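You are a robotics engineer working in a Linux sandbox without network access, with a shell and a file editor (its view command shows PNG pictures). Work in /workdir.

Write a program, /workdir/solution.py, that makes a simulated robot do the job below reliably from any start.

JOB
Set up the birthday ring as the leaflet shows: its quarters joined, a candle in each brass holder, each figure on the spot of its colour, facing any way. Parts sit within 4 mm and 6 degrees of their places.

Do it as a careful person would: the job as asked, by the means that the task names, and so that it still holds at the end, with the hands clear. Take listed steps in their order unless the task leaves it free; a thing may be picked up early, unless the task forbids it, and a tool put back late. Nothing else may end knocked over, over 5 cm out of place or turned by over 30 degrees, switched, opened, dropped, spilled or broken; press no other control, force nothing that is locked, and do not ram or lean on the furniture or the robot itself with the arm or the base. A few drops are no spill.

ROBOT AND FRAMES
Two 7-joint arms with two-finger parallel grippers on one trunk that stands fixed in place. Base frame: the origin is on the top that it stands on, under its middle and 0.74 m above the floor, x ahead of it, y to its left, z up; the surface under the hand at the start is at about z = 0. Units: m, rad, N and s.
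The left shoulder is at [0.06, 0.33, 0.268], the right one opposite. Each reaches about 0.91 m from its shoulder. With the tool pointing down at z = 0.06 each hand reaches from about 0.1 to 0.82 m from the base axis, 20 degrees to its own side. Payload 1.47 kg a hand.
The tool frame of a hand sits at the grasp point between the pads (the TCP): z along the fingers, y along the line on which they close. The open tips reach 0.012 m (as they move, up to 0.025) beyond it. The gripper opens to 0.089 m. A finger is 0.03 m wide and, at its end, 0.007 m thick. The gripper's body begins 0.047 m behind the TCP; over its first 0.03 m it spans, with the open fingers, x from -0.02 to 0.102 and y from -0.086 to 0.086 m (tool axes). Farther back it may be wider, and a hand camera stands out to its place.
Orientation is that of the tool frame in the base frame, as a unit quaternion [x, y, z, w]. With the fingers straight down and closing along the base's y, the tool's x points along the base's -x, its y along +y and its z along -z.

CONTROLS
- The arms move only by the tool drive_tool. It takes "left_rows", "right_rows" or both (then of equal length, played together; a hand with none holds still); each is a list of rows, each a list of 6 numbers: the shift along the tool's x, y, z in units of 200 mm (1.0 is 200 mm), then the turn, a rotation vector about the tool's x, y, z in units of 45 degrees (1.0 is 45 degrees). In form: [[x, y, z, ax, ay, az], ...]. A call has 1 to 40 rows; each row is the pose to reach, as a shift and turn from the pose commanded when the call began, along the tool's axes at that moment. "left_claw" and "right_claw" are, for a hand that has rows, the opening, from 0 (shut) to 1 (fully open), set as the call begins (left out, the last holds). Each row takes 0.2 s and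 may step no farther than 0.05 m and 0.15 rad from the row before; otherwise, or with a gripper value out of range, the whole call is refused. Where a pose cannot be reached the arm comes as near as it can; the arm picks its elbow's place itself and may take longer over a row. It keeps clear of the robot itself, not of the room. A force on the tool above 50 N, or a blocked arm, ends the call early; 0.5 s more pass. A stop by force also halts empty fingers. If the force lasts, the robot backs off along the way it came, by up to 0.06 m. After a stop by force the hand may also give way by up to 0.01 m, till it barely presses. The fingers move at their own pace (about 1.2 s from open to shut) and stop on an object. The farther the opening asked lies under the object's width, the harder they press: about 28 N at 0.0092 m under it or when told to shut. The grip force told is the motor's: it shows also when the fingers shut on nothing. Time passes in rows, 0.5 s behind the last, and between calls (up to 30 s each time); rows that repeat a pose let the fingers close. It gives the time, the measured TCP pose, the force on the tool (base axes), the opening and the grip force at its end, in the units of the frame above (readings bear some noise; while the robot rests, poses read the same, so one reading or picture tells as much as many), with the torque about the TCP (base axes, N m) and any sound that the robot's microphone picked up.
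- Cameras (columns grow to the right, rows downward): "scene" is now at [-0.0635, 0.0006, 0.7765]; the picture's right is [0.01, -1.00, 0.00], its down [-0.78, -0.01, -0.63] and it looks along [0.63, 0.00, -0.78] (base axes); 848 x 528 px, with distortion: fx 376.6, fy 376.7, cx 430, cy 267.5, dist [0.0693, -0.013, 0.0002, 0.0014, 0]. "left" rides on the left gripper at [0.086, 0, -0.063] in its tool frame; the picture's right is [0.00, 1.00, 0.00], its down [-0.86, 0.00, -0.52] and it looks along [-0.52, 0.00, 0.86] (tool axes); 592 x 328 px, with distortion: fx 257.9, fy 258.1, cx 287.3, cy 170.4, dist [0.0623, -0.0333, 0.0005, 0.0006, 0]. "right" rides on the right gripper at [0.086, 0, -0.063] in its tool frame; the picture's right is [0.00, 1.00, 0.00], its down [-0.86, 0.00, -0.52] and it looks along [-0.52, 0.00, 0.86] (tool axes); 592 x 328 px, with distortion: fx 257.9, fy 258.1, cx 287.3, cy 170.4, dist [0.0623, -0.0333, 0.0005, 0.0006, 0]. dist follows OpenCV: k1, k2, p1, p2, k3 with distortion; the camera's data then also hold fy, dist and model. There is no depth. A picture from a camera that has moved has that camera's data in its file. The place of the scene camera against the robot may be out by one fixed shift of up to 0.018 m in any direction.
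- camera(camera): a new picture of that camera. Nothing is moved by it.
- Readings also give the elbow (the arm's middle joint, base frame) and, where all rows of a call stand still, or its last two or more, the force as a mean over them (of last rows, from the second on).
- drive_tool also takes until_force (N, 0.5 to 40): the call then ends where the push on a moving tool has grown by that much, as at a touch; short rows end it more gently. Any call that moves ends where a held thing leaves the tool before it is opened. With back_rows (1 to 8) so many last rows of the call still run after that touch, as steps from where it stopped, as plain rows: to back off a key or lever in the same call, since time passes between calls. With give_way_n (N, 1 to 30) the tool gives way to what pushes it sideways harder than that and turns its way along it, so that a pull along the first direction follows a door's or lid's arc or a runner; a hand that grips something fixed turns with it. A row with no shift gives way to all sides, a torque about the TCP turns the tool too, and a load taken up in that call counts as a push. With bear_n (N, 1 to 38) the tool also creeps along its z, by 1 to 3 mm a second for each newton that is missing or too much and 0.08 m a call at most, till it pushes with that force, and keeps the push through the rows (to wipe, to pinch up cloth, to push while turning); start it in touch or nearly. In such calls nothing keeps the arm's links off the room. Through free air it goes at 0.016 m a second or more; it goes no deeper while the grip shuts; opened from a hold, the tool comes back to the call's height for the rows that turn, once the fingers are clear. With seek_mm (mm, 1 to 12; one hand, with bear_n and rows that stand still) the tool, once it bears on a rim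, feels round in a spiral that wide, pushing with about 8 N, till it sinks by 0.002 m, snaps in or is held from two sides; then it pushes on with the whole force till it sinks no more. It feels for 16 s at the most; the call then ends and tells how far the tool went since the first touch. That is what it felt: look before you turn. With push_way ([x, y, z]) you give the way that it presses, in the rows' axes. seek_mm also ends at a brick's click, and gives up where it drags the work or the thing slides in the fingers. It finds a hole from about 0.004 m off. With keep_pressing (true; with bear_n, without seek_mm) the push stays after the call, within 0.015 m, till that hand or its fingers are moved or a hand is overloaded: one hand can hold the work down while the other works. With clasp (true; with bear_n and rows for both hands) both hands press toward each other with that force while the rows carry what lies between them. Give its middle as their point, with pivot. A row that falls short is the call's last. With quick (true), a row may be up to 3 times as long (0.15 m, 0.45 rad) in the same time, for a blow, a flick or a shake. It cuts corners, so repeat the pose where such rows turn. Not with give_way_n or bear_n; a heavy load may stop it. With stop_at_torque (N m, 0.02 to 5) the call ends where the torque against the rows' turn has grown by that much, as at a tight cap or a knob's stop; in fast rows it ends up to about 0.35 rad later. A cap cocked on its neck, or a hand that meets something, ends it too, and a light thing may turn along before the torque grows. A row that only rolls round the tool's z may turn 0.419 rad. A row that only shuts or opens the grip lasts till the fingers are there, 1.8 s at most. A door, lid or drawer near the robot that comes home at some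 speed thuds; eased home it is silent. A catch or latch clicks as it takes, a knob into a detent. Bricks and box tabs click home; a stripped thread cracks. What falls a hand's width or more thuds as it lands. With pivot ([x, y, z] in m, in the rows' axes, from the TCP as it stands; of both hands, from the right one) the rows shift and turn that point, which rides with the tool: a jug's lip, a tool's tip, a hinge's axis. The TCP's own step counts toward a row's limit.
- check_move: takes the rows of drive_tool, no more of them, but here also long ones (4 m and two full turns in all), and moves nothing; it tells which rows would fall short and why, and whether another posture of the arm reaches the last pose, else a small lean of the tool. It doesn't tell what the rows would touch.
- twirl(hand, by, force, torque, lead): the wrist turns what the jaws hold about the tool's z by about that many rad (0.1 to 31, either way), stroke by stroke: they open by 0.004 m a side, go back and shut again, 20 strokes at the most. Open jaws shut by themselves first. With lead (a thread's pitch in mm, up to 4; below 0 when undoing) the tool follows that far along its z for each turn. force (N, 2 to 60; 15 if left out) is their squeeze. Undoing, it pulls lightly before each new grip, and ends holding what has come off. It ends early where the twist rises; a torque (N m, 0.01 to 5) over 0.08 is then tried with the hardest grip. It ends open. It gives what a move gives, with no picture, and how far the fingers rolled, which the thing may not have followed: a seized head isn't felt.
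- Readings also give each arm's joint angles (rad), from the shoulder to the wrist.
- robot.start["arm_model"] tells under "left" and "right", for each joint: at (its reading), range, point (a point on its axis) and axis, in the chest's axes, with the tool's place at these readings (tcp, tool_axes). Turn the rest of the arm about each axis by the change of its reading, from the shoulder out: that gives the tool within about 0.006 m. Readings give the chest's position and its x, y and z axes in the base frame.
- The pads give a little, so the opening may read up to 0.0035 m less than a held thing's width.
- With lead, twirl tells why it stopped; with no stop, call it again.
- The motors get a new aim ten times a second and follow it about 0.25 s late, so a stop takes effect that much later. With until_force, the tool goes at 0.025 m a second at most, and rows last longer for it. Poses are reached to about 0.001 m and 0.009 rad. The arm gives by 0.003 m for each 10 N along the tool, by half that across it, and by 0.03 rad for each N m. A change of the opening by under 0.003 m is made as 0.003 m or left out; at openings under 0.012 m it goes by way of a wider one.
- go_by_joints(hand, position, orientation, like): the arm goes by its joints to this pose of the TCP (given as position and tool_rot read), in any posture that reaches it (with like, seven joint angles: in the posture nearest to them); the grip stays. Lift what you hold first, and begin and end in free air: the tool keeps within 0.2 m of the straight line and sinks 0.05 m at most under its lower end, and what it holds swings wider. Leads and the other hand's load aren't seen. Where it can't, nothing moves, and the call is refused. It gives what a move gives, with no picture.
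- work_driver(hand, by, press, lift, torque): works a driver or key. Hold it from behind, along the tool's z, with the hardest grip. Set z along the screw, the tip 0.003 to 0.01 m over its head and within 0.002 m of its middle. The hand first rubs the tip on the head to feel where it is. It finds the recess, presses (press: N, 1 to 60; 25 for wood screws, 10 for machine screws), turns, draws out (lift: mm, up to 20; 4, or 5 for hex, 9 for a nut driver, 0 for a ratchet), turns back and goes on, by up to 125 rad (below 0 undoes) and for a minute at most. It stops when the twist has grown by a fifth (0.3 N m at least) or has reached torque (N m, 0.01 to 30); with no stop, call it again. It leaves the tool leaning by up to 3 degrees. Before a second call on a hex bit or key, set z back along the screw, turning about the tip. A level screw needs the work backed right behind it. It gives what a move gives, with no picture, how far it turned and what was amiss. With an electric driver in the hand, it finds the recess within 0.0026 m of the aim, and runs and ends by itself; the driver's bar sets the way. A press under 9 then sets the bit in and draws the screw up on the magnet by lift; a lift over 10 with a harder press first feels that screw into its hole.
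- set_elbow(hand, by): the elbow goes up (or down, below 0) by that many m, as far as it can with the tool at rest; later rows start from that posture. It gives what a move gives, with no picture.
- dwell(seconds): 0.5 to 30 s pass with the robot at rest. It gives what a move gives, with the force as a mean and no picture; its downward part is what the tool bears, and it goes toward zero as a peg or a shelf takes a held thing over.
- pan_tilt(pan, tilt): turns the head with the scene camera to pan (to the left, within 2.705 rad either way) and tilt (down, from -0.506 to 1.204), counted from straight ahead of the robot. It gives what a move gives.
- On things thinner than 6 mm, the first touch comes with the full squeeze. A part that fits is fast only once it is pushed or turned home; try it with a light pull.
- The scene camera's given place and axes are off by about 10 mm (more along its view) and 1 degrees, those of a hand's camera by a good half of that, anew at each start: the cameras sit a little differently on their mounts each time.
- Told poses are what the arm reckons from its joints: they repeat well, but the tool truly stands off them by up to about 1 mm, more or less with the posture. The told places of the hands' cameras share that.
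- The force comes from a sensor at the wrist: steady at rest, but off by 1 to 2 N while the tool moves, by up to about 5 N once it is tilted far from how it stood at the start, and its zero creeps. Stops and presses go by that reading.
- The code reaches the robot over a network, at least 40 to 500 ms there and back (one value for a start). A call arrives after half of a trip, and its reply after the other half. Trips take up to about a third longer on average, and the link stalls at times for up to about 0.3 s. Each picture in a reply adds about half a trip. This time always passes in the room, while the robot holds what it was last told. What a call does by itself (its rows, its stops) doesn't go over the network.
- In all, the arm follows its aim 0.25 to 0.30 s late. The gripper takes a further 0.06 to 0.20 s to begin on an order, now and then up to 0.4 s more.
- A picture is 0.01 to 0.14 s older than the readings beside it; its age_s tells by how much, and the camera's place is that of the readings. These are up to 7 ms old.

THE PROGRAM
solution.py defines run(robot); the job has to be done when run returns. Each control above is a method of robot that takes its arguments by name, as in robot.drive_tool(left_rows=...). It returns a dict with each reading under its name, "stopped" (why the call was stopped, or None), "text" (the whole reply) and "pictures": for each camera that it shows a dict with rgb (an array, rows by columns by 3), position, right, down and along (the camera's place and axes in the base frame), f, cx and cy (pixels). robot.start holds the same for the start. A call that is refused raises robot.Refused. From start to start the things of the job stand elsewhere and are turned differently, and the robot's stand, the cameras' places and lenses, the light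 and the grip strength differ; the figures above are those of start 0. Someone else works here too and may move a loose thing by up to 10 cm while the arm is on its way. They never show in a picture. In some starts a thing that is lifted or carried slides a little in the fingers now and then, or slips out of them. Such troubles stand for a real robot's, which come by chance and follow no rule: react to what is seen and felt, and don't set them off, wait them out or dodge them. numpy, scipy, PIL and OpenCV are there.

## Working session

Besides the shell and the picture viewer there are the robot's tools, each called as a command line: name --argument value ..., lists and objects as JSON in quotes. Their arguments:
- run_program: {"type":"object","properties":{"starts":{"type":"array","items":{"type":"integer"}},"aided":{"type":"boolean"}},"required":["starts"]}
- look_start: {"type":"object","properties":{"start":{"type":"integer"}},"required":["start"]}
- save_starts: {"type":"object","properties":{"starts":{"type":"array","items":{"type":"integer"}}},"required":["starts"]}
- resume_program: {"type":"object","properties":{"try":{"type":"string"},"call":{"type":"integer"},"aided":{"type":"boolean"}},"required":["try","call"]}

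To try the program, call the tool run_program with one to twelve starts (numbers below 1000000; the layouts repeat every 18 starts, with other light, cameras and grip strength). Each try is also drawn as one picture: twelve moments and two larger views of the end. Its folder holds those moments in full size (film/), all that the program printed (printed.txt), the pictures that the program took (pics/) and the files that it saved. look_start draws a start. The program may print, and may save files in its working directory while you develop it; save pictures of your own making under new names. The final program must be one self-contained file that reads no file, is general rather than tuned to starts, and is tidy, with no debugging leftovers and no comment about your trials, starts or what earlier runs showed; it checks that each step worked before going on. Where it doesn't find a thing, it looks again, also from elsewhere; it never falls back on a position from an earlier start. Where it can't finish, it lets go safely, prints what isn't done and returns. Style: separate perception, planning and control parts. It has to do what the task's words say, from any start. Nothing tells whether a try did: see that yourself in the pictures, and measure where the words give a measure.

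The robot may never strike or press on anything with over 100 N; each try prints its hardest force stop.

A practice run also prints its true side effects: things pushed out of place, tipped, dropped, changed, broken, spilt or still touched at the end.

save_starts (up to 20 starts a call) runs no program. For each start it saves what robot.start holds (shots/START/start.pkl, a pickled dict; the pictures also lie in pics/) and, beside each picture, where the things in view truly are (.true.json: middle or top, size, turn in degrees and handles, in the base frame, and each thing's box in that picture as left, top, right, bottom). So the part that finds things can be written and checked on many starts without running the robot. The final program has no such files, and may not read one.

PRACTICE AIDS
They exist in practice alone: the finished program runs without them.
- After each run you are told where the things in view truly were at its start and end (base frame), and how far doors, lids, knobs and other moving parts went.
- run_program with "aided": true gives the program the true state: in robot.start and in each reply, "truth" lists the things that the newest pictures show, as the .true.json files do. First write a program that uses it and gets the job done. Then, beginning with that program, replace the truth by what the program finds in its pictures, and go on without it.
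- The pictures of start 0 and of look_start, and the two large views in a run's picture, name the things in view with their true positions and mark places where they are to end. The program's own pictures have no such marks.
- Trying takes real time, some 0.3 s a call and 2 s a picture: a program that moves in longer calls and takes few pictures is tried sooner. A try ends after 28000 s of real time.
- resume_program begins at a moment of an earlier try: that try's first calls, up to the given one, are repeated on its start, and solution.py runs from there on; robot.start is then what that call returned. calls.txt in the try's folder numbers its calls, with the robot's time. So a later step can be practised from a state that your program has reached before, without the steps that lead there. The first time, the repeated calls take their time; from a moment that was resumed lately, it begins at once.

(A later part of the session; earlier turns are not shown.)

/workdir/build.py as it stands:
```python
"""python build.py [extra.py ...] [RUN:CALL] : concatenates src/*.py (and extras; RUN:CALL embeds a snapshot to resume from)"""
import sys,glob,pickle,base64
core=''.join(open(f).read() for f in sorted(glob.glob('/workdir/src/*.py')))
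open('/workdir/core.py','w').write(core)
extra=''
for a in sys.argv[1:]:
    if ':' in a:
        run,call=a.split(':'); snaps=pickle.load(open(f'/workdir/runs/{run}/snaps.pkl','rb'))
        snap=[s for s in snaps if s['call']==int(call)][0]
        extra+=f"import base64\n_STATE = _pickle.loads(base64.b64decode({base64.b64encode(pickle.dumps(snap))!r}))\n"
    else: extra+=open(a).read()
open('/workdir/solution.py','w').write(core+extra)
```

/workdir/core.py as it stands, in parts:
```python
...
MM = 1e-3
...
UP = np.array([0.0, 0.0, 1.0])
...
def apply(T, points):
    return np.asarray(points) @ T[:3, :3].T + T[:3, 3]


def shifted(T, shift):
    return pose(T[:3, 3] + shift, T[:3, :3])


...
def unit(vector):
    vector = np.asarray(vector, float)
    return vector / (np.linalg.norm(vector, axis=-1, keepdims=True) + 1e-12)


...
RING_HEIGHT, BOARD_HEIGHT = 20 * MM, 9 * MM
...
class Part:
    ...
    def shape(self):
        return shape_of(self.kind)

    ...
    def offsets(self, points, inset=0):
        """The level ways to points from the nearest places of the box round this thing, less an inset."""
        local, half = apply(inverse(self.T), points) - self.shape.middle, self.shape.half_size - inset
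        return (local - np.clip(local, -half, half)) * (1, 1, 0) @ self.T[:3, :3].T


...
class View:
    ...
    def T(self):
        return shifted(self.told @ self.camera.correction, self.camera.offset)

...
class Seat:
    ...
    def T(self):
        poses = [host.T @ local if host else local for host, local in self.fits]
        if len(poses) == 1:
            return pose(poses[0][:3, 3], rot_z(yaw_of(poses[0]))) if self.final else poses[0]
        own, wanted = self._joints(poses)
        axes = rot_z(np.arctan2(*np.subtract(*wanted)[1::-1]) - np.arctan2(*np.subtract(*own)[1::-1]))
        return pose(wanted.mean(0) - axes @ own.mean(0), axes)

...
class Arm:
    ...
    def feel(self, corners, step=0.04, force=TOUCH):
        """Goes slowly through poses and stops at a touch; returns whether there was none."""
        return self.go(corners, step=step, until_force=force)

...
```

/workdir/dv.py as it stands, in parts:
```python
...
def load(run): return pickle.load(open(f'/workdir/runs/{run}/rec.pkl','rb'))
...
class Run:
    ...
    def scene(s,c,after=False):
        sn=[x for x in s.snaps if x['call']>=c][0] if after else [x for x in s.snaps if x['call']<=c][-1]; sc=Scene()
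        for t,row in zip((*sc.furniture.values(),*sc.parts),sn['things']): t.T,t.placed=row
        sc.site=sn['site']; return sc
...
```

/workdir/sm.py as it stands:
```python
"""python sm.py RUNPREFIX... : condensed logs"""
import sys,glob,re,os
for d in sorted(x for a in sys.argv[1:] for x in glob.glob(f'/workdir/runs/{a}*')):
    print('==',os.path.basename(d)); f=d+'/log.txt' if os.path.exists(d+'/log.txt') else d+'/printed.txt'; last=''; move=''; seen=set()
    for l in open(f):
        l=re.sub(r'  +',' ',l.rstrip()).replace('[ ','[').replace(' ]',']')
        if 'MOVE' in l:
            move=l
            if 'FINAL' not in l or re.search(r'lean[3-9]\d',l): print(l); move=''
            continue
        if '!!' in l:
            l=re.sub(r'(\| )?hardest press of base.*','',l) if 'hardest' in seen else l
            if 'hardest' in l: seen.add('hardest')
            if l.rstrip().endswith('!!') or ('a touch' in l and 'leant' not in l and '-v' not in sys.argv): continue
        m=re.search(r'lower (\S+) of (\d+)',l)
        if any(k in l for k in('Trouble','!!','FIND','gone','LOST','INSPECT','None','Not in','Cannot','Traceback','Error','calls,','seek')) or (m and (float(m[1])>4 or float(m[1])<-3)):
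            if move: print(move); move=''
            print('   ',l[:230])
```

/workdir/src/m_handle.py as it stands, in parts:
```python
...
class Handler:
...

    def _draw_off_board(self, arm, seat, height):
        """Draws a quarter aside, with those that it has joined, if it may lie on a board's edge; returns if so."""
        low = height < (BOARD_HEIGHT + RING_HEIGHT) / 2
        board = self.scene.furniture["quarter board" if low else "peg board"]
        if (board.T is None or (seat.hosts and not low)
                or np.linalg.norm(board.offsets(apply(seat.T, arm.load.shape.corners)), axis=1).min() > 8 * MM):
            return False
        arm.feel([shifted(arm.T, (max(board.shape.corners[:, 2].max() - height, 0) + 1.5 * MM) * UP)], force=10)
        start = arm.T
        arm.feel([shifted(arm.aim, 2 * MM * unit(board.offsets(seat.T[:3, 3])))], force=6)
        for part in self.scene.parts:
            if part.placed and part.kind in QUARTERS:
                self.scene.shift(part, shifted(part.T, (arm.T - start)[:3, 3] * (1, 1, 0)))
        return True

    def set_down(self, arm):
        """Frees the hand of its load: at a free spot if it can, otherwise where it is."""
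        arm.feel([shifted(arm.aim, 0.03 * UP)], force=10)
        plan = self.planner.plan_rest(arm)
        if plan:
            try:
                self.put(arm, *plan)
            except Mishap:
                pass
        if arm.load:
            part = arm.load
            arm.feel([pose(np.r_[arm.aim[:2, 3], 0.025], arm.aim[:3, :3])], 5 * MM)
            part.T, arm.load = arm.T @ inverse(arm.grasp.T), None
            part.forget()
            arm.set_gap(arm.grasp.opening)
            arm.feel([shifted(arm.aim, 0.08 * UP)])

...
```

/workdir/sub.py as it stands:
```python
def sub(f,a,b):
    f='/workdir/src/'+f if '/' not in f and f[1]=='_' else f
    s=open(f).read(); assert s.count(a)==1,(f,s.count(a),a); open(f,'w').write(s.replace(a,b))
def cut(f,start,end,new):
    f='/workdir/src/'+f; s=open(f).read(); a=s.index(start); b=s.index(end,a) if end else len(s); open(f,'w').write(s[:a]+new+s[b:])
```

```bash
cd /workdir && cut -c1-200 runs/023_start62/log.txt
```

```text
[146] MOVE green r c0.5 (g0.0 p0.2 r0.0) w50 [ 0.622 -0.22   0.035] az-88 lean0 -> [ 0.541 -0.052  0.027] az46 lean0 FINAL t=282
[148]     sweep r 1/2 5.4s [0.19 0.44 0.   1.74 0.   0.96 1.72] (-0.1 -0.6 -0.4)(0.2 0.1 0.2) 
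[149]     refit green (-0.3 -0.3 0.1)(-0.4 0.1 -0.0) 0.92
[151]     refit green (0.1 0.3 0.4)(-0.0 0.0 -0.2) 0.91
[155]     held (-0.3 0.4 0.2)(-0.5 -0.1 0.6) 0.83
[157]     sweep r 1/1 3.2s [ 0.49  0.39  0.04  1.83 -0.01  0.91 -0.26] (-0.3 -0.6 0.0)(0.1 0.1 -0.2) 
[158]     refit blue (-1.0 0.1 -1.6)(-0.0 -0.0 0.1) 0.78
[160]     held (0.4 -0.2 9.2)(0.8 0.9 -0.3) 0.88
[160]     refit blue (1.1 -0.5 1.8)(-0.1 0.0 0.4) 0.93
[163]     press give_way_n (1.0 -0.2 -3.5) 1.6deg F(-1.6 -1.7 5.8)
[165]     !! draw off at 3.9 True (-0.6 1.3 7.3) (0.5 -1.1 -0.2)
[168]     !! draw off at 3.8 True (0.0 1.7 6.6) (0.3 -0.9 -0.6)
[169]     lower 0.9 of 20 gap 0.0512 off (3.2 -3.6)
[172]     refit blue (-1.6 -0.8 -1.3)(0.0 -0.1 0.5) 0.86
[172]     refit red (-1.6 -3.9 -0.5)(-0.0 -0.0 0.8) 0.95
[172]     refit green (0.7 -0.2 -0.2)(1.1 -1.8 0.1) 0.93
[172]     misfit (0.8 0.3 1.0)
[172] MOVE yellow r c0.7 (g0.0 p0.2 r0.1) w50 [ 0.427 -0.227  0.035] az92 lean0 -> [ 0.387 -0.052  0.026] az137 lean0 FINAL t=332
[174]     sweep r 1/2 4.5s [ 0.27 -0.15  0.    2.51 -0.    0.78 -1.33] (0.1 0.3 -0.5)(-0.0 -0.2 0.2) 
[175]     refit yellow (-0.1 0.9 0.9)(0.2 0.2 -0.1) 0.85
[177]     refit yellow (0.1 -0.1 0.2)(-0.0 -0.0 0.1) 0.81
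[181]     held (-0.2 0.2 0.3)(0.2 -0.2 -0.5) 0.81
[183]     sweep r 1/1 1.5s [ 0.5   0.02  0.21  2.35 -0.    0.78 -1.68] (-0.8 1.6 -0.2)(0.0 0.1 0.0) !! joints off 0.21
[184]     refit red (0.5 -0.9 1.2)(-0.1 -0.0 0.5) 0.84
[184]     refit green (0.6 0.3 -0.8)(0.6 0.8 0.3) 0.86
[186]     held (0.0 -0.1 -0.2)(0.2 0.2 -0.1) 0.74
[186]     refit red unseen
[186]     refit green (0.3 0.1 0.3)(0.1 0.1 0.5) 0.72
[188]     !! draw off at 19.3 False (0.0 0.0 0.0) (-0.1 -1.1 1.0)
[188]     lower 19.3 of 20 gap 0.0512 off (0.6 1.1)
[190]     held (-0.1 0.0 -0.0)(0.0 -0.2 -0.0) 0.74
[190]     refit red unseen
[190]     refit green (-0.5 0.1 0.0)(-0.1 0.0 -0.1) 0.70
[193]     !! stopped in row 2 (right hand): it sank and bears again, or is held from two sides; the commanded pose is now the measured one
[193]     press seek_mm (0.5 -1.0 -7.5) 3.5deg F(0.2 -0.4 1.5)
[194]     press give_way_n (0.4 -0.3 -0.2) 0.4deg F(0.2 -1.2 4.3)
[196]     !! draw off at 12.0 True (-0.8 1.5 2.4) (0.0 -1.3 -0.3)
[199]     !! draw off at 11.9 True (-1.1 1.1 1.2) (0.0 -1.2 0.0)
[200]     !! draw off at 11.8 False (0.0 0.0 0.0) (-0.2 -0.6 0.6)
[200]     lower 11.8 of 20 gap 0.0512 off (4.0 2.4)
[202]     held (0.2 -0.2 -0.8)(-0.2 -1.5 -0.1) 0.69
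[202]     refit red unseen
[202]     refit green (0.5 -4.2 0.0)(-0.1 -0.0 0.1) 0.59
[204]     held (-0.1 0.0 -0.0)(0.0 -0.1 -0.0) 0.75
[204]     refit red unseen
[204]     refit green (0.7 -0.0 -0.1)(-0.0 -0.0 -0.3) 0.74
[206]     lower 1.3 of 20 gap 0.0512 off (0.7 -0.2)
[209]     refit blue (1.7 -3.3 -0.2)(0.0 0.0 -0.5) 0.91
[209]     refit red (1.8 -1.8 -0.9)(-0.0 0.0 0.1) 0.89
[209]     refit green (-1.1 0.3 0.6)(-0.1 -0.0 -0.5) 0.84
[209]     refit yellow (0.4 -0.7 0.6)(-0.1 0.3 -0.1) 0.79
[209]     misfit (1.0 1.2 0.2)
[209] INSPECT
[211]     sweep r 1/2 6.8s [ 0.64  0.22  0.04  1.88 -0.01  1.04  2.05] (-0.6 0.2 -0.2)(0.2 0.0 -0.2) 
[214]     sweep r 1/1 2.6s [ 0.66  0.32  0.03  1.75 -0.01  1.08  1.01] (-0.3 -0.1 -0.3)(-0.0 -0.1 0.1) 
[216]     sweep r 1/1 2.4s [ 0.71  0.36  0.02  1.68 -0.01  1.1   0.01] (-0.4 0.6 -0.0)(0.0 0.0 -0.0) 
[218]     sweep r 1/1 2.5s [ 0.74  0.32  0.04  1.75 -0.01  1.08 -0.99] (0.1 -0.1 -0.1)(0.0 0.0 0.1) 
[220]     sweep r 1/1 2.5s [ 0.68  0.22  0.1   1.88 -0.02  1.04 -2.03] (0.2 0.2 -0.7)(0.1 -0.0 0.2) 
[221]     refit blue (-0.0 -0.3 0.1)(0.3 0.0 -0.0) 0.93
[221]     refit red (-0.3 -0.1 0.2)(-0.0 0.2 0.1) 0.93
[221]     refit green (0.8 -0.6 -0.4)(-0.7 -0.4 -0.2) 0.92
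[221]     refit yellow (0.5 -0.5 -0.7)(-0.4 0.0 0.0) 0.84
[221]     ring blue(0.9 -0.2 0.3) red(0.7 0.1 0.3) gree(0.9 0.2 0.8) yell(0.4 0.2 0.5)
Cannot go on: end of the experiment.
[223]     sweep r 1/2 5.7s [-0.13 -0.1  -0.07  1.95 -0.01  1.3  -0.19] (-0.1 0.3 0.2)(-0.1 0.1 -0.2) 
Not in place: star, boat, tree, lighthouse, house, four, heart, fish, holder, holder, holder, holder, candle, candle, candle, candle.
224 calls, 22 pictures, 239s real, cpu 7s
```

```bash
cd /workdir && python - <<'E'
from sub import *
cut('m_handle.py','    def _draw_off_board(','    def set_down(','''    def _draw_off_board(self, arm, seat, height):
        """Draws a quarter aside, with those that it has joined, if it may lie on a board's edge; returns if so."""
        low = height < BOARD_HEIGHT + 1.5 * MM
        board = self.scene.furniture["quarter board" if low else "peg board"]
        if (board.T is None or (seat.hosts and not low)
                or np.linalg.norm(board.offsets(apply(seat.T, arm.load.shape.corners)), axis=1).min() > 8 * MM):
            return False
        arm.feel([shifted(arm.T, (max(board.shape.corners[:, 2].max() - height, 0) + 1.5 * MM) * UP)], force=10)
        arm.feel([shifted(arm.aim, 2 * MM * unit(board.offsets(seat.T[:3, 3])))], force=6)
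        return True

''')
E
python build.py rec.py; cp -r src bak/src9
```

```text
(no output)
```

run_program --starts '[80,85,70,82,79,81]'

```text
start 80: the program ran to its end; ended at 1015 s after 534 calls; force stops 0; side effects: none; picture: runs/024_start80/film.png
truly, at the start (base frame, m): blue ring quarter middle [0.463, 0.03, 0.01], turned -142.0 degrees; green ring quarter middle [0.633, -0.218, 0.019], turned 92.0 degrees; yellow ring quarter middle [0.438, -0.225, 0.019], turned 92.0 degrees; red ring quarter middle [0.536, -0.222, 0.019], turned 92.0 degrees; brass candle holder middle [0.712, 0.199, 0.015], turned -92.0 degrees; beeswax candle middle [0.449, 0.192, 0.05], turned 90.0 degrees; brass candle holder middle [0.67, 0.192, 0.02], turned -101.0 degrees; beeswax candle middle [0.449, 0.254, 0.05], turned 90.0 degrees; brass candle holder middle [0.714, 0.35, 0.015], turned 164.0 degrees; beeswax candle middle [0.449, 0.316, 0.05], turned 90.0 degrees; brass candle holder middle [0.671, 0.378, 0.021], turned 90.0 degrees; beeswax candle middle [0.449, 0.378, 0.05], turned 90.0 degrees; wooden number four middle [0.523, 0.254, 0.042], turned 90.0 degrees; wooden sailing boat middle [0.597, 0.192, 0.042], turned 90.0 degrees; wooden fish middle [0.523, 0.378, 0.032], turned 90.0 degrees; wooden lighthouse middle [0.597, 0.316, 0.044], turned 90.0 degrees
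truly, at the end (base frame, m): blue ring quarter middle [0.52, 0.098, 0.01], turned -46.0 degrees; green ring quarter middle [0.52, -0.041, 0.01], turned -135.0 degrees; yellow ring quarter middle [0.381, -0.04, 0.01], turned 134.0 degrees; red ring quarter middle [0.382, 0.098, 0.01], turned 45.0 degrees; brass candle holder middle [0.374, 0.107, 0.022], turned -126.0 degrees; beeswax candle middle [0.374, 0.107, 0.067], turned 72.0 degrees; brass candle holder middle [0.529, -0.05, 0.022], turned -134.0 degrees; beeswax candle middle [0.372, -0.049, 0.067], turned 51.0 degrees; brass candle holder middle [0.372, -0.049, 0.022], turned 111.0 degrees; beeswax candle middle [0.528, -0.05, 0.067], turned 47.0 degrees; brass candle holder middle [0.53, 0.106, 0.022], turned 119.0 degrees; beeswax candle middle [0.53, 0.106, 0.067], turned 89.0 degrees; wooden number four middle [0.421, -0.077, 0.043], turned 134.0 degrees; wooden sailing boat middle [0.557, -0.001, 0.043], turned 149.0 degrees; wooden fish middle [0.479, -0.078, 0.033], turned 134.0 degrees; wooden lighthouse middle [0.48, 0.135, 0.045], turned 149.0 degrees
Trouble: the heart slipped out of the fingers.
Trouble: something is in the way above the candle.
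The birthday ring is set up.
535 calls, 158 pictures, 1680s real, cpu 66s

start 85: the program ran to its end; ended at 1966 s after 1081 calls; force stops 0; side effects: none; picture: runs/024_start85/film.png
truly, at the start (base frame, m): blue ring quarter middle [0.481, 0.034, 0.01], turned -178.0 degrees; green ring quarter middle [0.663, -0.248, 0.019], turned 80.0 degrees; yellow ring quarter middle [0.471, -0.216, 0.019], turned 80.0 degrees; red ring quarter middle [0.567, -0.232, 0.019], turned 80.0 degrees; brass candle holder middle [0.663, 0.073, 0.015], turned -126.0 degrees; beeswax candle middle [0.449, 0.192, 0.05], turned 90.0 degrees; brass candle holder middle [0.671, 0.254, 0.021], turned 90.0 degrees; beeswax candle middle [0.449, 0.254, 0.05], turned 90.0 degrees; brass candle holder middle [0.671, 0.316, 0.021], turned 90.0 degrees; beeswax candle middle [0.449, 0.316, 0.05], turned 90.0 degrees; brass candle holder middle [0.711, 0.27, 0.015], turned 171.0 degrees; beeswax candle middle [0.449, 0.378, 0.05], turned 90.0 degrees; wooden number four middle [0.523, 0.254, 0.042], turned 90.0 degrees; wooden sailing boat middle [0.405, 0.418, 0.036], turned 179.0 degrees; wooden fish middle [0.523, 0.378, 0.032], turned 90.0 degrees; wooden lighthouse middle [0.716, 0.39, 0.038], turned 26.0 degrees
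truly, at the end (base frame, m): blue ring quarter middle [0.5, 0.113, 0.01], turned 33.0 degrees; green ring quarter middle [0.636, 0.084, 0.01], turned -57.0 degrees; yellow ring quarter middle [0.608, -0.051, 0.01], turned -147.0 degrees; red ring quarter middle [0.472, -0.023, 0.01], turned 124.0 degrees; brass candle holder middle [0.462, -0.029, 0.022], turned -158.0 degrees; beeswax candle middle [0.495, 0.123, 0.067], turned 88.0 degrees; brass candle holder middle [0.648, 0.091, 0.022], turned 118.0 degrees; beeswax candle middle [0.462, -0.029, 0.067], turned 69.0 degrees; brass candle holder middle [0.615, -0.061, 0.022], turned 55.0 degrees; beeswax candle middle [0.648, 0.091, 0.067], turned 147.0 degrees; brass candle holder middle [0.494, 0.123, 0.022], turned 149.0 degrees; beeswax candle middle [0.615, -0.062, 0.067], turned 95.0 degrees; wooden number four middle [0.653, -0.019, 0.043], turned 19.0 degrees; wooden sailing boat middle [0.604, 0.128, 0.043], turned -147.0 degrees; wooden fish middle [0.607, -0.005, 0.026], turned 71.0 degrees; wooden lighthouse middle [0.455, 0.081, 0.045], turned -27.0 degrees
Trouble: the green has shifted too far in the fingers.
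Trouble: the star is not where it was.
Trouble: the star is not where it was.
Trouble: the star is not where it was.
Trouble: the star is not where it was.
Trouble: the star is not where it was.
Trouble: something is in the way above the candle.
Trouble: something is in the way above the candle.
Trouble: the fish is not where it was.
Trouble: the fish is not where it was.
Trouble: the house is not where it was.
Trouble: the house is not where it was.
Trouble: the house is not where it was.
Trouble: the house is not where it was.
Trouble: the house does not sit in the fingers as it should.
Trouble: the candle is not where it was.
Trouble: the candle is not where it was.
Trouble: the candle is not where it was.
Trouble: the fingers did not close on the candle as they should.
Not in place: fish.
1082 calls, 352 pictures, 3073s real, cpu 203s

start 70: the program ran to its end; ended at 1789 s after 849 calls; force stops 0; side effects: br tower on the floor; br tree on the floor; picture: runs/024_start70/film.png
truly, at the start (base frame, m): blue ring quarter middle [0.469, 0.016, 0.01], turned 178.0 degrees; green ring quarter middle [0.686, -0.279, 0.019], turned -105.0 degrees; yellow ring quarter middle [0.434, -0.257, 0.019], turned 73.0 degrees; red ring quarter middle [0.56, -0.283, 0.019], turned 90.0 degrees; brass candle holder middle [0.711, 0.284, 0.015], turned 44.0 degrees; beeswax candle middle [0.449, 0.192, 0.05], turned 90.0 degrees; brass candle holder middle [0.715, 0.221, 0.015], turned -49.0 degrees; beeswax candle middle [0.449, 0.254, 0.05], turned 90.0 degrees; brass candle holder middle [0.714, 0.36, 0.015], turned -14.0 degrees; beeswax candle middle [0.449, 0.316, 0.05], turned 90.0 degrees; brass candle holder middle [0.631, 0.433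, 0.01], turned 41.0 degrees; beeswax candle middle [0.449, 0.378, 0.05], turned 90.0 degrees; wooden number four middle [0.523, 0.254, 0.042], turned 90.0 degrees; wooden sailing boat middle [0.597, 0.192, 0.042], turned 90.0 degrees; wooden fish middle [0.523, 0.378, 0.032], turned 90.0 degrees; wooden lighthouse middle [0.566, 0.414, 0.038], turned 156.0 degrees
truly, at the end (base frame, m): blue ring quarter middle [0.581, 0.0, 0.01], turned -90.0 degrees; green ring quarter middle [0.483, -0.099, 0.01], turned -180.0 degrees; yellow ring quarter middle [0.385, -0.002, 0.01], turned 91.0 degrees; red ring quarter middle [0.482, 0.097, 0.01], turned 1.0 degrees; brass candle holder middle [0.374, -0.002, 0.022], turned 6.0 degrees; beeswax candle middle [0.484, -0.112, 0.067], turned 72.0 degrees; brass candle holder middle [0.484, -0.112, 0.022], turned -92.0 degrees; beeswax candle middle [0.483, 0.11, 0.067], turned 78.0 degrees; brass candle holder middle [0.482, 0.11, 0.022], turned -36.0 degrees; beeswax candle middle [0.374, -0.001, 0.067], turned 40.0 degrees; brass candle holder middle [0.594, 0.0, 0.022], turned 9.0 degrees; beeswax candle middle [0.594, -0.001, 0.067], turned 88.0 degrees; wooden number four middle [0.388, -0.057, 0.043], turned 136.0 degrees; wooden sailing boat middle [0.538, -0.097, 0.043], turned 136.0 degrees; wooden fish middle [0.429, -0.097, 0.033], turned 135.0 degrees; wooden star middle [0.537, 0.095, 0.041], turned 151.0 degrees
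Trouble: something is in the way above the tree.
Trouble: something is in the way above the tree.
Trouble: the tree is not where it was.
Trouble: something is in the way above the lighthouse.
Trouble: something is in the way above the lighthouse.
Trouble: something is in the way above the candle.
Not in place: tree, lighthouse.
850 calls, 285 pictures, 2584s real, cpu 158s

start 82: the program ran to its end; ended at 1627 s after 916 calls; force stops 0; side effects: br tree on the floor; picture: runs/024_start82/film.png
truly, at the start (base frame, m): blue ring quarter middle [0.446, -0.057, 0.01], turned 177.0 degrees; green ring quarter middle [0.694, -0.25, 0.019], turned -54.0 degrees; yellow ring quarter middle [0.442, -0.243, 0.019], turned -79.0 degrees; red ring quarter middle [0.554, -0.289, 0.019], turned 90.0 degrees; brass candle holder middle [0.679, 0.134, 0.01], turned -3.0 degrees; beeswax candle middle [0.449, 0.192, 0.05], turned 90.0 degrees; brass candle holder middle [0.671, 0.254, 0.021], turned 90.0 degrees; beeswax candle middle [0.449, 0.254, 0.05], turned 90.0 degrees; brass candle holder middle [0.638, 0.415, 0.015], turned 102.0 degrees; beeswax candle middle [0.449, 0.316, 0.05], turned 90.0 degrees; brass candle holder middle [0.571, 0.433, 0.01], turned -137.0 degrees; beeswax candle middle [0.449, 0.378, 0.05], turned 90.0 degrees; wooden number four middle [0.523, 0.254, 0.042], turned 90.0 degrees; wooden sailing boat middle [0.597, 0.192, 0.042], turned 90.0 degrees; wooden fish middle [0.523, 0.378, 0.032], turned 90.0 degrees; wooden lighthouse middle [0.597, 0.316, 0.044], turned 90.0 degrees
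truly, at the end (base frame, m): blue ring quarter middle [0.567, -0.004, 0.01], turned -89.0 degrees; green ring quarter middle [0.47, -0.102, 0.01], turned -180.0 degrees; yellow ring quarter middle [0.371, -0.005, 0.01], turned 91.0 degrees; red ring quarter middle [0.468, 0.093, 0.01], turned 0.0 degrees; brass candle holder middle [0.58, -0.004, 0.022], turned -44.0 degrees; beeswax candle middle [0.471, -0.115, 0.067], turned 60.0 degrees; brass candle holder middle [0.471, -0.115, 0.022], turned 21.0 degrees; beeswax candle middle [0.469, 0.105, 0.067], turned 72.0 degrees; brass candle holder middle [0.359, -0.006, 0.022], turned -17.0 degrees; beeswax candle middle [0.36, -0.006, 0.067], turned 54.0 degrees; brass candle holder middle [0.468, 0.105, 0.022], turned 105.0 degrees; beeswax candle middle [0.58, -0.005, 0.067], turned 89.0 degrees; wooden number four middle [0.374, -0.06, 0.043], turned 136.0 degrees; wooden sailing boat middle [0.525, -0.1, 0.043], turned 135.0 degrees; wooden fish middle [0.415, -0.1, 0.033], turned 135.0 degrees; wooden lighthouse middle [0.565, 0.051, 0.045], turned 151.0 degrees
Trouble: the holder is not where it was.
Trouble: the fingers did not close on the house as they should.
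Trouble: the fingers met something beside the holder.
Trouble: the fingers met something beside the holder.
Trouble: the fingers met something beside the holder.
Trouble: the fingers met something beside the holder.
Trouble: the holder has shifted too far in the fingers.
Trouble: the tree is not where it was.
Trouble: something is in the way above the heart.
Trouble: something is in the way above the heart.
Trouble: something is in the way above the candle.
Not in place: tree.
917 calls, 293 pictures, 2512s real, cpu 160s

start 79: the program ran to its end; ended at 1009 s after 523 calls; force stops 0; side effects: none; picture: runs/024_start79/film.png
truly, at the start (base frame, m): blue ring quarter middle [0.464, 0.072, 0.01], turned 20.0 degrees; green ring quarter middle [0.643, -0.205, 0.019], turned -84.0 degrees; yellow ring quarter middle [0.439, -0.284, 0.019], turned 94.0 degrees; red ring quarter middle [0.536, -0.277, 0.019], turned 94.0 degrees; brass candle holder middle [0.71, 0.163, 0.015], turned -154.0 degrees; beeswax candle middle [0.443, 0.189, 0.05], turned 90.0 degrees; brass candle holder middle [0.665, 0.252, 0.021], turned 90.0 degrees; beeswax candle middle [0.443, 0.251, 0.05], turned 90.0 degrees; brass candle holder middle [0.713, 0.33, 0.015], turned -62.0 degrees; beeswax candle middle [0.443, 0.313, 0.05], turned 90.0 degrees; brass candle holder middle [0.721, 0.387, 0.01], turned 130.0 degrees; beeswax candle middle [0.443, 0.375, 0.05], turned 90.0 degrees; wooden number four middle [0.517, 0.251, 0.042], turned 90.0 degrees; wooden sailing boat middle [0.591, 0.189, 0.042], turned 90.0 degrees; wooden fish middle [0.517, 0.375, 0.032], turned 90.0 degrees; wooden lighthouse middle [0.591, 0.313, 0.044], turned 90.0 degrees
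truly, at the end (base frame, m): blue ring quarter middle [0.575, -0.001, 0.01], turned -90.0 degrees; green ring quarter middle [0.479, -0.099, 0.01], turned -179.0 degrees; yellow ring quarter middle [0.38, -0.003, 0.01], turned 91.0 degrees; red ring quarter middle [0.477, 0.096, 0.01], turned 0.0 degrees; brass candle holder middle [0.588, -0.001, 0.022], turned -152.0 degrees; beeswax candle middle [0.479, -0.112, 0.067], turned 66.0 degrees; brass candle holder middle [0.477, 0.108, 0.022], turned 39.0 degrees; beeswax candle middle [0.478, 0.109, 0.067], turned 66.0 degrees; brass candle holder middle [0.479, -0.112, 0.022], turned -144.0 degrees; beeswax candle middle [0.588, -0.001, 0.067], turned 62.0 degrees; brass candle holder middle [0.367, -0.003, 0.022], turned -156.0 degrees; beeswax candle middle [0.367, -0.003, 0.067], turned 112.0 degrees; wooden number four middle [0.383, -0.058, 0.043], turned 136.0 degrees; wooden sailing boat middle [0.534, -0.097, 0.043], turned 135.0 degrees; wooden fish middle [0.423, -0.098, 0.033], turned 136.0 degrees; wooden lighthouse middle [0.572, 0.055, 0.045], turned 151.0 degrees
Trouble: something is in the way above the candle.
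The birthday ring is set up.
524 calls, 156 pictures, 1733s real, cpu 64s

start 81: the program ran to its end; ended at 966 s after 540 calls; force stops 0; side effects: none; picture: runs/024_start81/film.png
truly, at the start (base frame, m): blue ring quarter middle [0.435, -0.007, 0.01], turned 27.0 degrees; green ring quarter middle [0.72, -0.24, 0.017], turned -86.0 degrees; yellow ring quarter middle [0.431, -0.218, 0.019], turned -130.0 degrees; red ring quarter middle [0.594, -0.218, 0.019], turned 104.0 degrees; brass candle holder middle [0.715, 0.163, 0.015], turned -78.0 degrees; beeswax candle middle [0.449, 0.192, 0.05], turned 90.0 degrees; brass candle holder middle [0.715, 0.298, 0.015], turned -176.0 degrees; beeswax candle middle [0.449, 0.254, 0.05], turned 90.0 degrees; brass candle holder middle [0.715, 0.23, 0.015], turned -82.0 degrees; beeswax candle middle [0.449, 0.316, 0.05], turned 90.0 degrees; brass candle holder middle [0.451, 0.414, 0.015], turned 95.0 degrees; beeswax candle middle [0.449, 0.378, 0.05], turned 90.0 degrees; wooden number four middle [0.523, 0.254, 0.042], turned 90.0 degrees; wooden sailing boat middle [0.597, 0.192, 0.042], turned 90.0 degrees; wooden fish middle [0.554, 0.417, 0.026], turned 104.0 degrees; wooden lighthouse middle [0.714, 0.338, 0.038], turned 165.0 degrees
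truly, at the end (base frame, m): blue ring quarter middle [0.556, 0.045, 0.01], turned -61.0 degrees; green ring quarter middle [0.519, -0.088, 0.01], turned -151.0 degrees; yellow ring quarter middle [0.386, -0.051, 0.01], turned 119.0 degrees; red ring quarter middle [0.423, 0.082, 0.01], turned 30.0 degrees; brass candle holder middle [0.525, -0.1, 0.022], turned -115.0 degrees; beeswax candle middle [0.524, -0.1, 0.067], turned 57.0 degrees; brass candle holder middle [0.567, 0.051, 0.022], turned 172.0 degrees; beeswax candle middle [0.567, 0.051, 0.067], turned 77.0 degrees; brass candle holder middle [0.418, 0.094, 0.022], turned -123.0 degrees; beeswax candle middle [0.375, -0.058, 0.067], turned 53.0 degrees; brass candle holder middle [0.375, -0.057, 0.022], turned 173.0 degrees; beeswax candle middle [0.417, 0.094, 0.067], turned 81.0 degrees; wooden number four middle [0.415, -0.099, 0.043], turned 134.0 degrees; wooden sailing boat middle [0.566, -0.06, 0.043], turned 149.0 degrees; wooden fish middle [0.469, -0.113, 0.033], turned 74.0 degrees; wooden lighthouse middle [0.527, 0.092, 0.045], turned 149.0 degrees
Trouble: something is in the way above the candle.
The birthday ring is set up.
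541 calls, 166 pictures, 1674s real, cpu 72s
```

```bash
cd /workdir; python sm.py 024_start70 024_start82 024_start79 -v | cut -c1-220
```

```text
== 024_start70
    [64] FIND 17 views 37s
[64] MOVE holder l c6.8 (g0.6 p1.6 r0.1) w21 [0.637 0.438 0.034] az-85 lean16 -> [0.609 0.081 0.033] az-132 lean15 tilt77 t=109
[83] MOVE holder l c3.3 (g0.0 p0.2 r0.0) w21 [0.61 0.089 0.03] az46 lean19 -> [0.604 0.1 0.032] az-0 lean60 tilt0 t=182
[102] MOVE house l c9.3 (g2.3 p0.1 r0.0) w37 [0.687 0.095 0.029] az-70 lean4 -> [0.549 -0.08 0.029] az180 lean5 tilt95 t=223
[121] MOVE house l c6.4 (g2.4 p0.2 r0.0) w37 [0.543 -0.08 0.027] az-1 lean47 -> [0.601 -0.105 0.046] az-165 lean50 tilt0 t=264
[334] MOVE tree l c0.2 (g0.0 p0.1 r0.0) w12 [0.715 0.414 0.056] az14 lean0 -> [0.58 -0.056 0.063] az-30 lean0 FINAL t=728
    Trouble: something is in the way above the tree.
[347] MOVE tree l c1.7 (g0.0 p0.1 r0.0) w12 [0.715 0.414 0.056] az14 lean0 -> [0.58 -0.056 0.063] az-30 lean0 FINAL t=755
    Trouble: something is in the way above the tree.
[361] MOVE tree l c1.7 (g0.0 p0.1 r0.0) w12 [0.71 0.412 0.054] az15 lean30 -> [0.574 -0.053 0.061] az-30 lean30 FINAL t=784
    [366] !! heard: thud
    [367] refit tree LOST
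    [367] gone [('tree', array([0.716, 0.414, 0.036]))]
    Trouble: the tree is not where it was.
    [378] FIND 4 views 2s tree:0.02
    [411] FIND 14 views 5s tree:0.05
    [421] FIND 4 views 2s tree:0.02
    [453] FIND 14 views 4s tree:0.05
[453] MOVE lighthouse l c3.9 (g0.0 p1.3 r0.0) w12 [0.572 0.412 0.054] az-24 lean30 -> [0.579 0.049 0.061] az-90 lean30 FINAL t=954
    Trouble: something is in the way above the lighthouse.
    [470] FIND 4 views 2s tree:0.01
[470] MOVE lighthouse l c4.1 (g0.9 p1.0 r0.3) w12 [0.583 0.407 0.054] az156 lean30 -> [0.566 0.067 0.061] az-45 lean30 FINAL t=988
    [476] !! heard: thud
    Trouble: something is in the way above the lighthouse.
    [485] refit lighthouse LOST
    [485] gone [('lighthouse', array([0.567, 0.414, 0.038]))]
    [485] FIND 4 views 4s tree:0.04 lighthouse:0.09
    [491] !! draw back left [0.636 0.425 0.2] az-11 lean0
    [492] !! draw back left [0.621 0.423 0.23] az-11 lean0
    [493] !! draw back left [0.606 0.42 0.26] az-11 lean0
    [493] FIND 3 views 2s tree:0.08 lighthouse:0.10
    [524] FIND 14 views 9s tree:0.07 lighthouse:0.06
    [531] !! draw back left [0.636 0.425 0.2] az-10 lean0
    [532] !! draw back left [0.622 0.423 0.23] az-10 lean0
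    [533] !! draw back left [0.606 0.42 0.259] az-10 lean0
    [533] FIND 3 views 2s tree:0.06 lighthouse:0.11
    [564] FIND 14 views 9s tree:0.03 lighthouse:0.06
[659] MOVE candle l c0.0 (g0.0 p0.0 r0.0) w12 [0.449 0.254 0.071] az-18 lean0 -> [0.482 0.11 0.088] az-29 lean0 FINAL t=1389
    [670] sweep l 1/1 1.5s [0.33 0.07 0.16 2.1 -0.01 0.98 -0.03] (0.1 -2.2 0.3)(-0.1 -0.1 -0.2) !! joints off 0.16
[677] MOVE candle l c0.0 (g0.0 p0.0 r0.0) w12 [0.449 0.316 0.072] az5 lean0 -> [0.374 -0.002 0.089] az-44 lean0 FINAL t=1427
    [687] sweep l 1/1 2.8s [0.47 0. 0.34 2.17 -0. 0.97 0.04] (1.1 1.5 0.5)(0.2 -0.1 0.2) !! joints off 0.34
[694] MOVE candle l c0.1 (g0.0 p0.1 r0.0) w12 [0.449 0.378 0.072] az1 lean0 -> [0.594 -0.001 0.089] az-30 lean0 FINAL t=1467
    Trouble: something is in the way above the candle.
    [707] FIND 4 views 3s tree:0.04 lighthouse:0.14
[707] MOVE candle l c1.6 (g0.0 p1.0 r0.0) w12 [0.451 0.385 0.072] az-89 lean2 -> [0.594 -0.003 0.088] az-90 lean10 FINAL t=1492
    [726] INSPECT
    [740] FIND 5 views 4s tree:0.02 lighthouse:0.06
    [752] FIND 4 views 4s tree:0.02 lighthouse:0.09
    [757] !! draw back left [0.478 0.399 0.201] az130 lean0
    [758] !! draw back left [0.463 0.397 0.23] az130 lean0
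    [759] !! draw back left [0.448 0.394 0.26] az130 lean0
    [764] FIND 3 views 3s tree:0.37 lighthouse:0.11
    [796] FIND 14 views 9s tree:0.05 lighthouse:0.10
    [806] FIND 4 views 3s tree:0.02 lighthouse:0.22
    [809] !! draw back left [0.479 0.399 0.2] az129 lean0
    [810] !! draw back left [0.464 0.396 0.23] az129 lean0
    [811] !! draw back left [0.449 0.394 0.26] az129 lean0
    [816] FIND 3 views 3s tree:0.10 lighthouse:0.17
    [848] FIND 14 views 9s tree:0.04 lighthouse:0.10
    Not in place: tree, lighthouse.
    850 calls, 285 pictures, 2584s real, cpu 158s
== 024_start79
    [62] FIND 17 views 59s
[62] MOVE holder l c5.4 (g0.0 p0.6 r0.2) w21 [0.721 0.386 0.03] az1 lean24 -> [0.48 -0.04 0.03] az-45 lean23 tilt77 t=82
[81] MOVE holder l c3.1 (g0.0 p0.1 r0.0) w21 [0.488 -0.049 0.031] az-45 lean15 -> [0.606 0.072 0.032] az30 lean60 tilt0 t=148
[255] MOVE star l c0.2 (g0.0 p0.0 r0.0) w12 [0.516 0.312 0.062] az-90 lean0 -> [0.531 0.093 0.062] az-30 lean0 FINAL t=481
    [256] sweep l 1/1 2.4s [0.19 0.04 -0.16 2.2 0.01 0.89 -1.54] (0.3 0.5 0.5)(0.1 0.2 0.2) !! joints off 0.16
[308] MOVE tree l c5.1 (g2.4 p0.0 r0.7) w37 [0.589 0.415 0.047] az-89 lean30 -> [0.573 -0.057 0.052] az61 lean30 FINAL t=589
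    [330] INSPECT
[344] MOVE house l c1.0 (g0.0 p0.0 r0.0) w12 [0.591 0.25 0.062] az-90 lean0 -> [0.382 0.051 0.062] az-44 lean0 FINAL t=654
    [358] sweep l 1/2 3.6s [0.49 -0.06 0.22 2.32 0.02 0.88 -0.08] (-0.2 -0.2 -0.3)(0.0 0.1 -0.2) !! joints off 0.23
[418] MOVE candle l c0.0 (g0.0 p0.0 r0.0) w12 [0.442 0.25 0.071] az-5 lean0 -> [0.475 0.108 0.087] az-30 lean0 FINAL t=807
    [429] sweep l 1/1 2.1s [0.33 0.05 0.16 2.12 -0.01 0.97 -0.02] (-0.2 1.1 0.1)(0.2 -0.2 0.2) !! joints off 0.16
[475] MOVE candle l c0.0 (g0.0 p0.0 r0.0) w12 [0.442 0.374 0.072] az9 lean0 -> [0.368 -0.004 0.088] az-44 lean0 FINAL t=921
    Trouble: something is in the way above the candle.
[489] MOVE candle l c1.3 (g0.0 p0.9 r0.0) w12 [0.44 0.381 0.072] az-66 lean2 -> [0.369 -0.006 0.088] az-44 lean10 FINAL t=944
    [508] INSPECT
    524 calls, 156 pictures, 1733s real, cpu 64s
== 024_start82
    [65] FIND 17 views 60s
[65] MOVE holder l c3.8 (g0.0 p0.1 r0.0) w21 [0.678 0.122 0.03] az-93 lean8 -> [0.465 0.075 0.031] az-45 lean3 tilt77 t=90
    [72] refit holder LOST
    [72] gone [('holder', array([0.679, 0.133, 0.01]))]
    Trouble: the holder is not where it was.
    [82] FIND 4 views 1s holder:0.84@[0.608 0.086 0.01]/89
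[82] MOVE holder l c4.6 (g0.6 p0.4 r0.0) w21 [0.613 0.069 0.03] az-72 lean1 -> [0.469 0.071 0.033] az-45 lean13 tilt77 t=148
[102] MOVE holder l c2.8 (g0.0 p0.2 r0.0) w21 [0.469 0.067 0.03] az-47 lean25 -> [0.607 -0.073 0.035] az-30 lean50 tilt0 t=193
[121] MOVE house l c6.4 (g2.4 p0.2 r0.0) w37 [0.56 0.074 0.027] az55 lean46 -> [0.603 0.07 0.046] az-150 lean50 tilt0 t=225
    Trouble: the fingers did not close on the house as they should.
[141] MOVE house l c7.3 (g2.9 p0.7 r0.0) w37 [0.561 0.075 0.031] az-125 lean36 -> [0.598 0.086 0.045] az-15 lean60 tilt0 t=260
[160] MOVE fish l c0.9 (g0.0 p0.0 r0.0) w12 [0.523 0.377 0.062] az-90 lean1 -> [0.38 0.14 0.056] az-30 lean0 tilt0 t=299
[183] MOVE holder l c9.1 (g1.2 p1.6 r0.2) w21 [0.564 0.436 0.035] az-85 lean36 -> [0.526 0.075 0.035] az91 lean36 tilt77 t=341
    Trouble: the fingers met something beside the holder.
[201] MOVE holder l c10.6 (g1.2 p1.6 r0.2) w21 [0.564 0.436 0.035] az-86 lean38 -> [0.526 0.075 0.035] az91 lean36 tilt77 t=372
    Trouble: the fingers met something beside the holder.
[221] MOVE holder l c12.4 (g1.2 p1.8 r0.2) w21 [0.564 0.435 0.036] az-86 lean39 -> [0.526 0.075 0.035] az91 lean36 tilt77 t=408
    Trouble: the fingers met something beside the holder.
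[241] MOVE holder l c14.2 (g1.2 p2.1 r0.2) w21 [0.564 0.435 0.036] az-86 lean39 -> [0.526 0.075 0.035] az91 lean36 tilt77 t=444
    Trouble: the fingers met something beside the holder.
[261] MOVE holder l c15.9 (g1.2 p2.3 r0.2) w21 [0.564 0.435 0.036] az-86 lean40 -> [0.526 0.075 0.035] az91 lean36 tilt77 t=479
    Trouble: the holder has shifted too far in the fingers.
[301] MOVE holder l c4.1 (g0.0 p0.9 r0.0) w21 [0.529 0.09 0.032] az46 lean14 -> [0.566 0.112 0.032] az30 lean60 tilt0 t=549
[380] MOVE yellow r c0.7 (g0.0 p0.2 r0.1) w50 [0.454 -0.242 0.036] az101 lean1 -> [0.36 -0.006 0.027] az-90 lean0 FINAL t=691
    [396] !! draw off at 19.5 False (0.0 0.0 0.0) (-0.1 0.0 -1.1)
    [396] lower 19.5 of 20 gap 0.0512 off (-0.7 0.7)
[443] MOVE holder l c1.9 (g0.6 p0.6 r0.2) w21 [0.638 0.421 0.043] az92 lean9 -> [0.365 -0.01 0.05] az-29 lean10 FINAL t=805
    [455] sweep l 1/2 3.2s [0.56 -0.03 0.3 2.38 -0.08 0.63 0.41] (-1.0 -0.9 0.7)(0.1 0.1 -0.2) !! joints off 0.27
[514] MOVE tree l c0.0 (g0.0 p0.0 r0.0) w12 [0.715 0.385 0.056] az-2 lean0 -> [0.566 -0.061 0.063] az-44 lean0 FINAL t=943
    [517] !! heard: thud, thud
    [518] refit tree LOST
    [518] gone [('tree', array([0.715, 0.385, 0.036]))]
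    Trouble: the tree is not where it was.
    [528] FIND 4 views 1s tree:0.00
    [561] FIND 14 views 5s tree:0.05
    [571] FIND 4 views 1s tree:0.04
    [603] FIND 14 views 5s tree:0.04
[660] MOVE heart l c0.2 (g0.0 p0.0 r0.0) w12 [0.712 0.31 0.056] az-90 lean0 -> [0.413 0.09 0.062] az-30 lean0 FINAL t=1184
    Trouble: something is in the way above the heart.
    [674] FIND 4 views 2s tree:0.08
[674] MOVE heart l c0.2 (g0.0 p0.0 r0.0) w12 [0.712 0.31 0.056] az89 lean0 -> [0.413 0.09 0.062] az-30 lean0 FINAL t=1207
    Trouble: something is in the way above the heart.
    [688] FIND 4 views 2s tree:0.01
[688] MOVE heart l c1.5 (g1.5 p0.0 r0.0) w38 [0.712 0.31 0.061] az-0 lean0 -> [0.413 0.09 0.067] az-30 lean0 FINAL t=1231
    [700] sweep l 1/2 3.4s [0.44 -0.06 0.15 2.31 0.01 0.89 0.07] (0.7 -0.2 -0.4)(0.1 0.1 -0.0) !! joints off 0.15
[726] MOVE candle l c0.0 (g0.0 p0.0 r0.0) w12 [0.449 0.253 0.072] az-12 lean0 -> [0.469 0.105 0.087] az-30 lean0 FINAL t=1306
    [737] sweep l 1/1 2.0s [0.33 0.04 0.17 2.13 -0.01 0.98 -0.01] (-0.3 0.6 0.3)(0.3 0.2 0.0) !! joints off 0.17
[764] MOVE candle l c0.1 (g0.0 p0.1 r0.0) w12 [0.449 0.377 0.072] az2 lean0 -> [0.58 -0.005 0.088] az-29 lean0 FINAL t=1376
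    Trouble: something is in the way above the candle.
    [778] FIND 4 views 1s tree:0.06
[797] MOVE candle l c0.0 (g0.0 p0.0 r0.0) w12 [0.449 0.315 0.072] az-9 lean0 -> [0.36 -0.006 0.089] az-45 lean0 FINAL t=1437
    [809] sweep l 1/2 3.5s [0.59 -0.02 0.26 2.2 0.01 0.96 0.05] (-0.5 0.5 0.1)(-0.3 0.1 -0.2) !! joints off 0.26
    [816] INSPECT
    [829] FIND 5 views 2s tree:0.05
    [841] FIND 4 views 1s tree:0.04
    [873] FIND 14 views 4s tree:0.04
    [883] FIND 4 views 1s tree:0.02
    [915] FIND 14 views 5s tree:0.05
    Not in place: tree.
    917 calls, 293 pictures, 2512s real, cpu 160s
```

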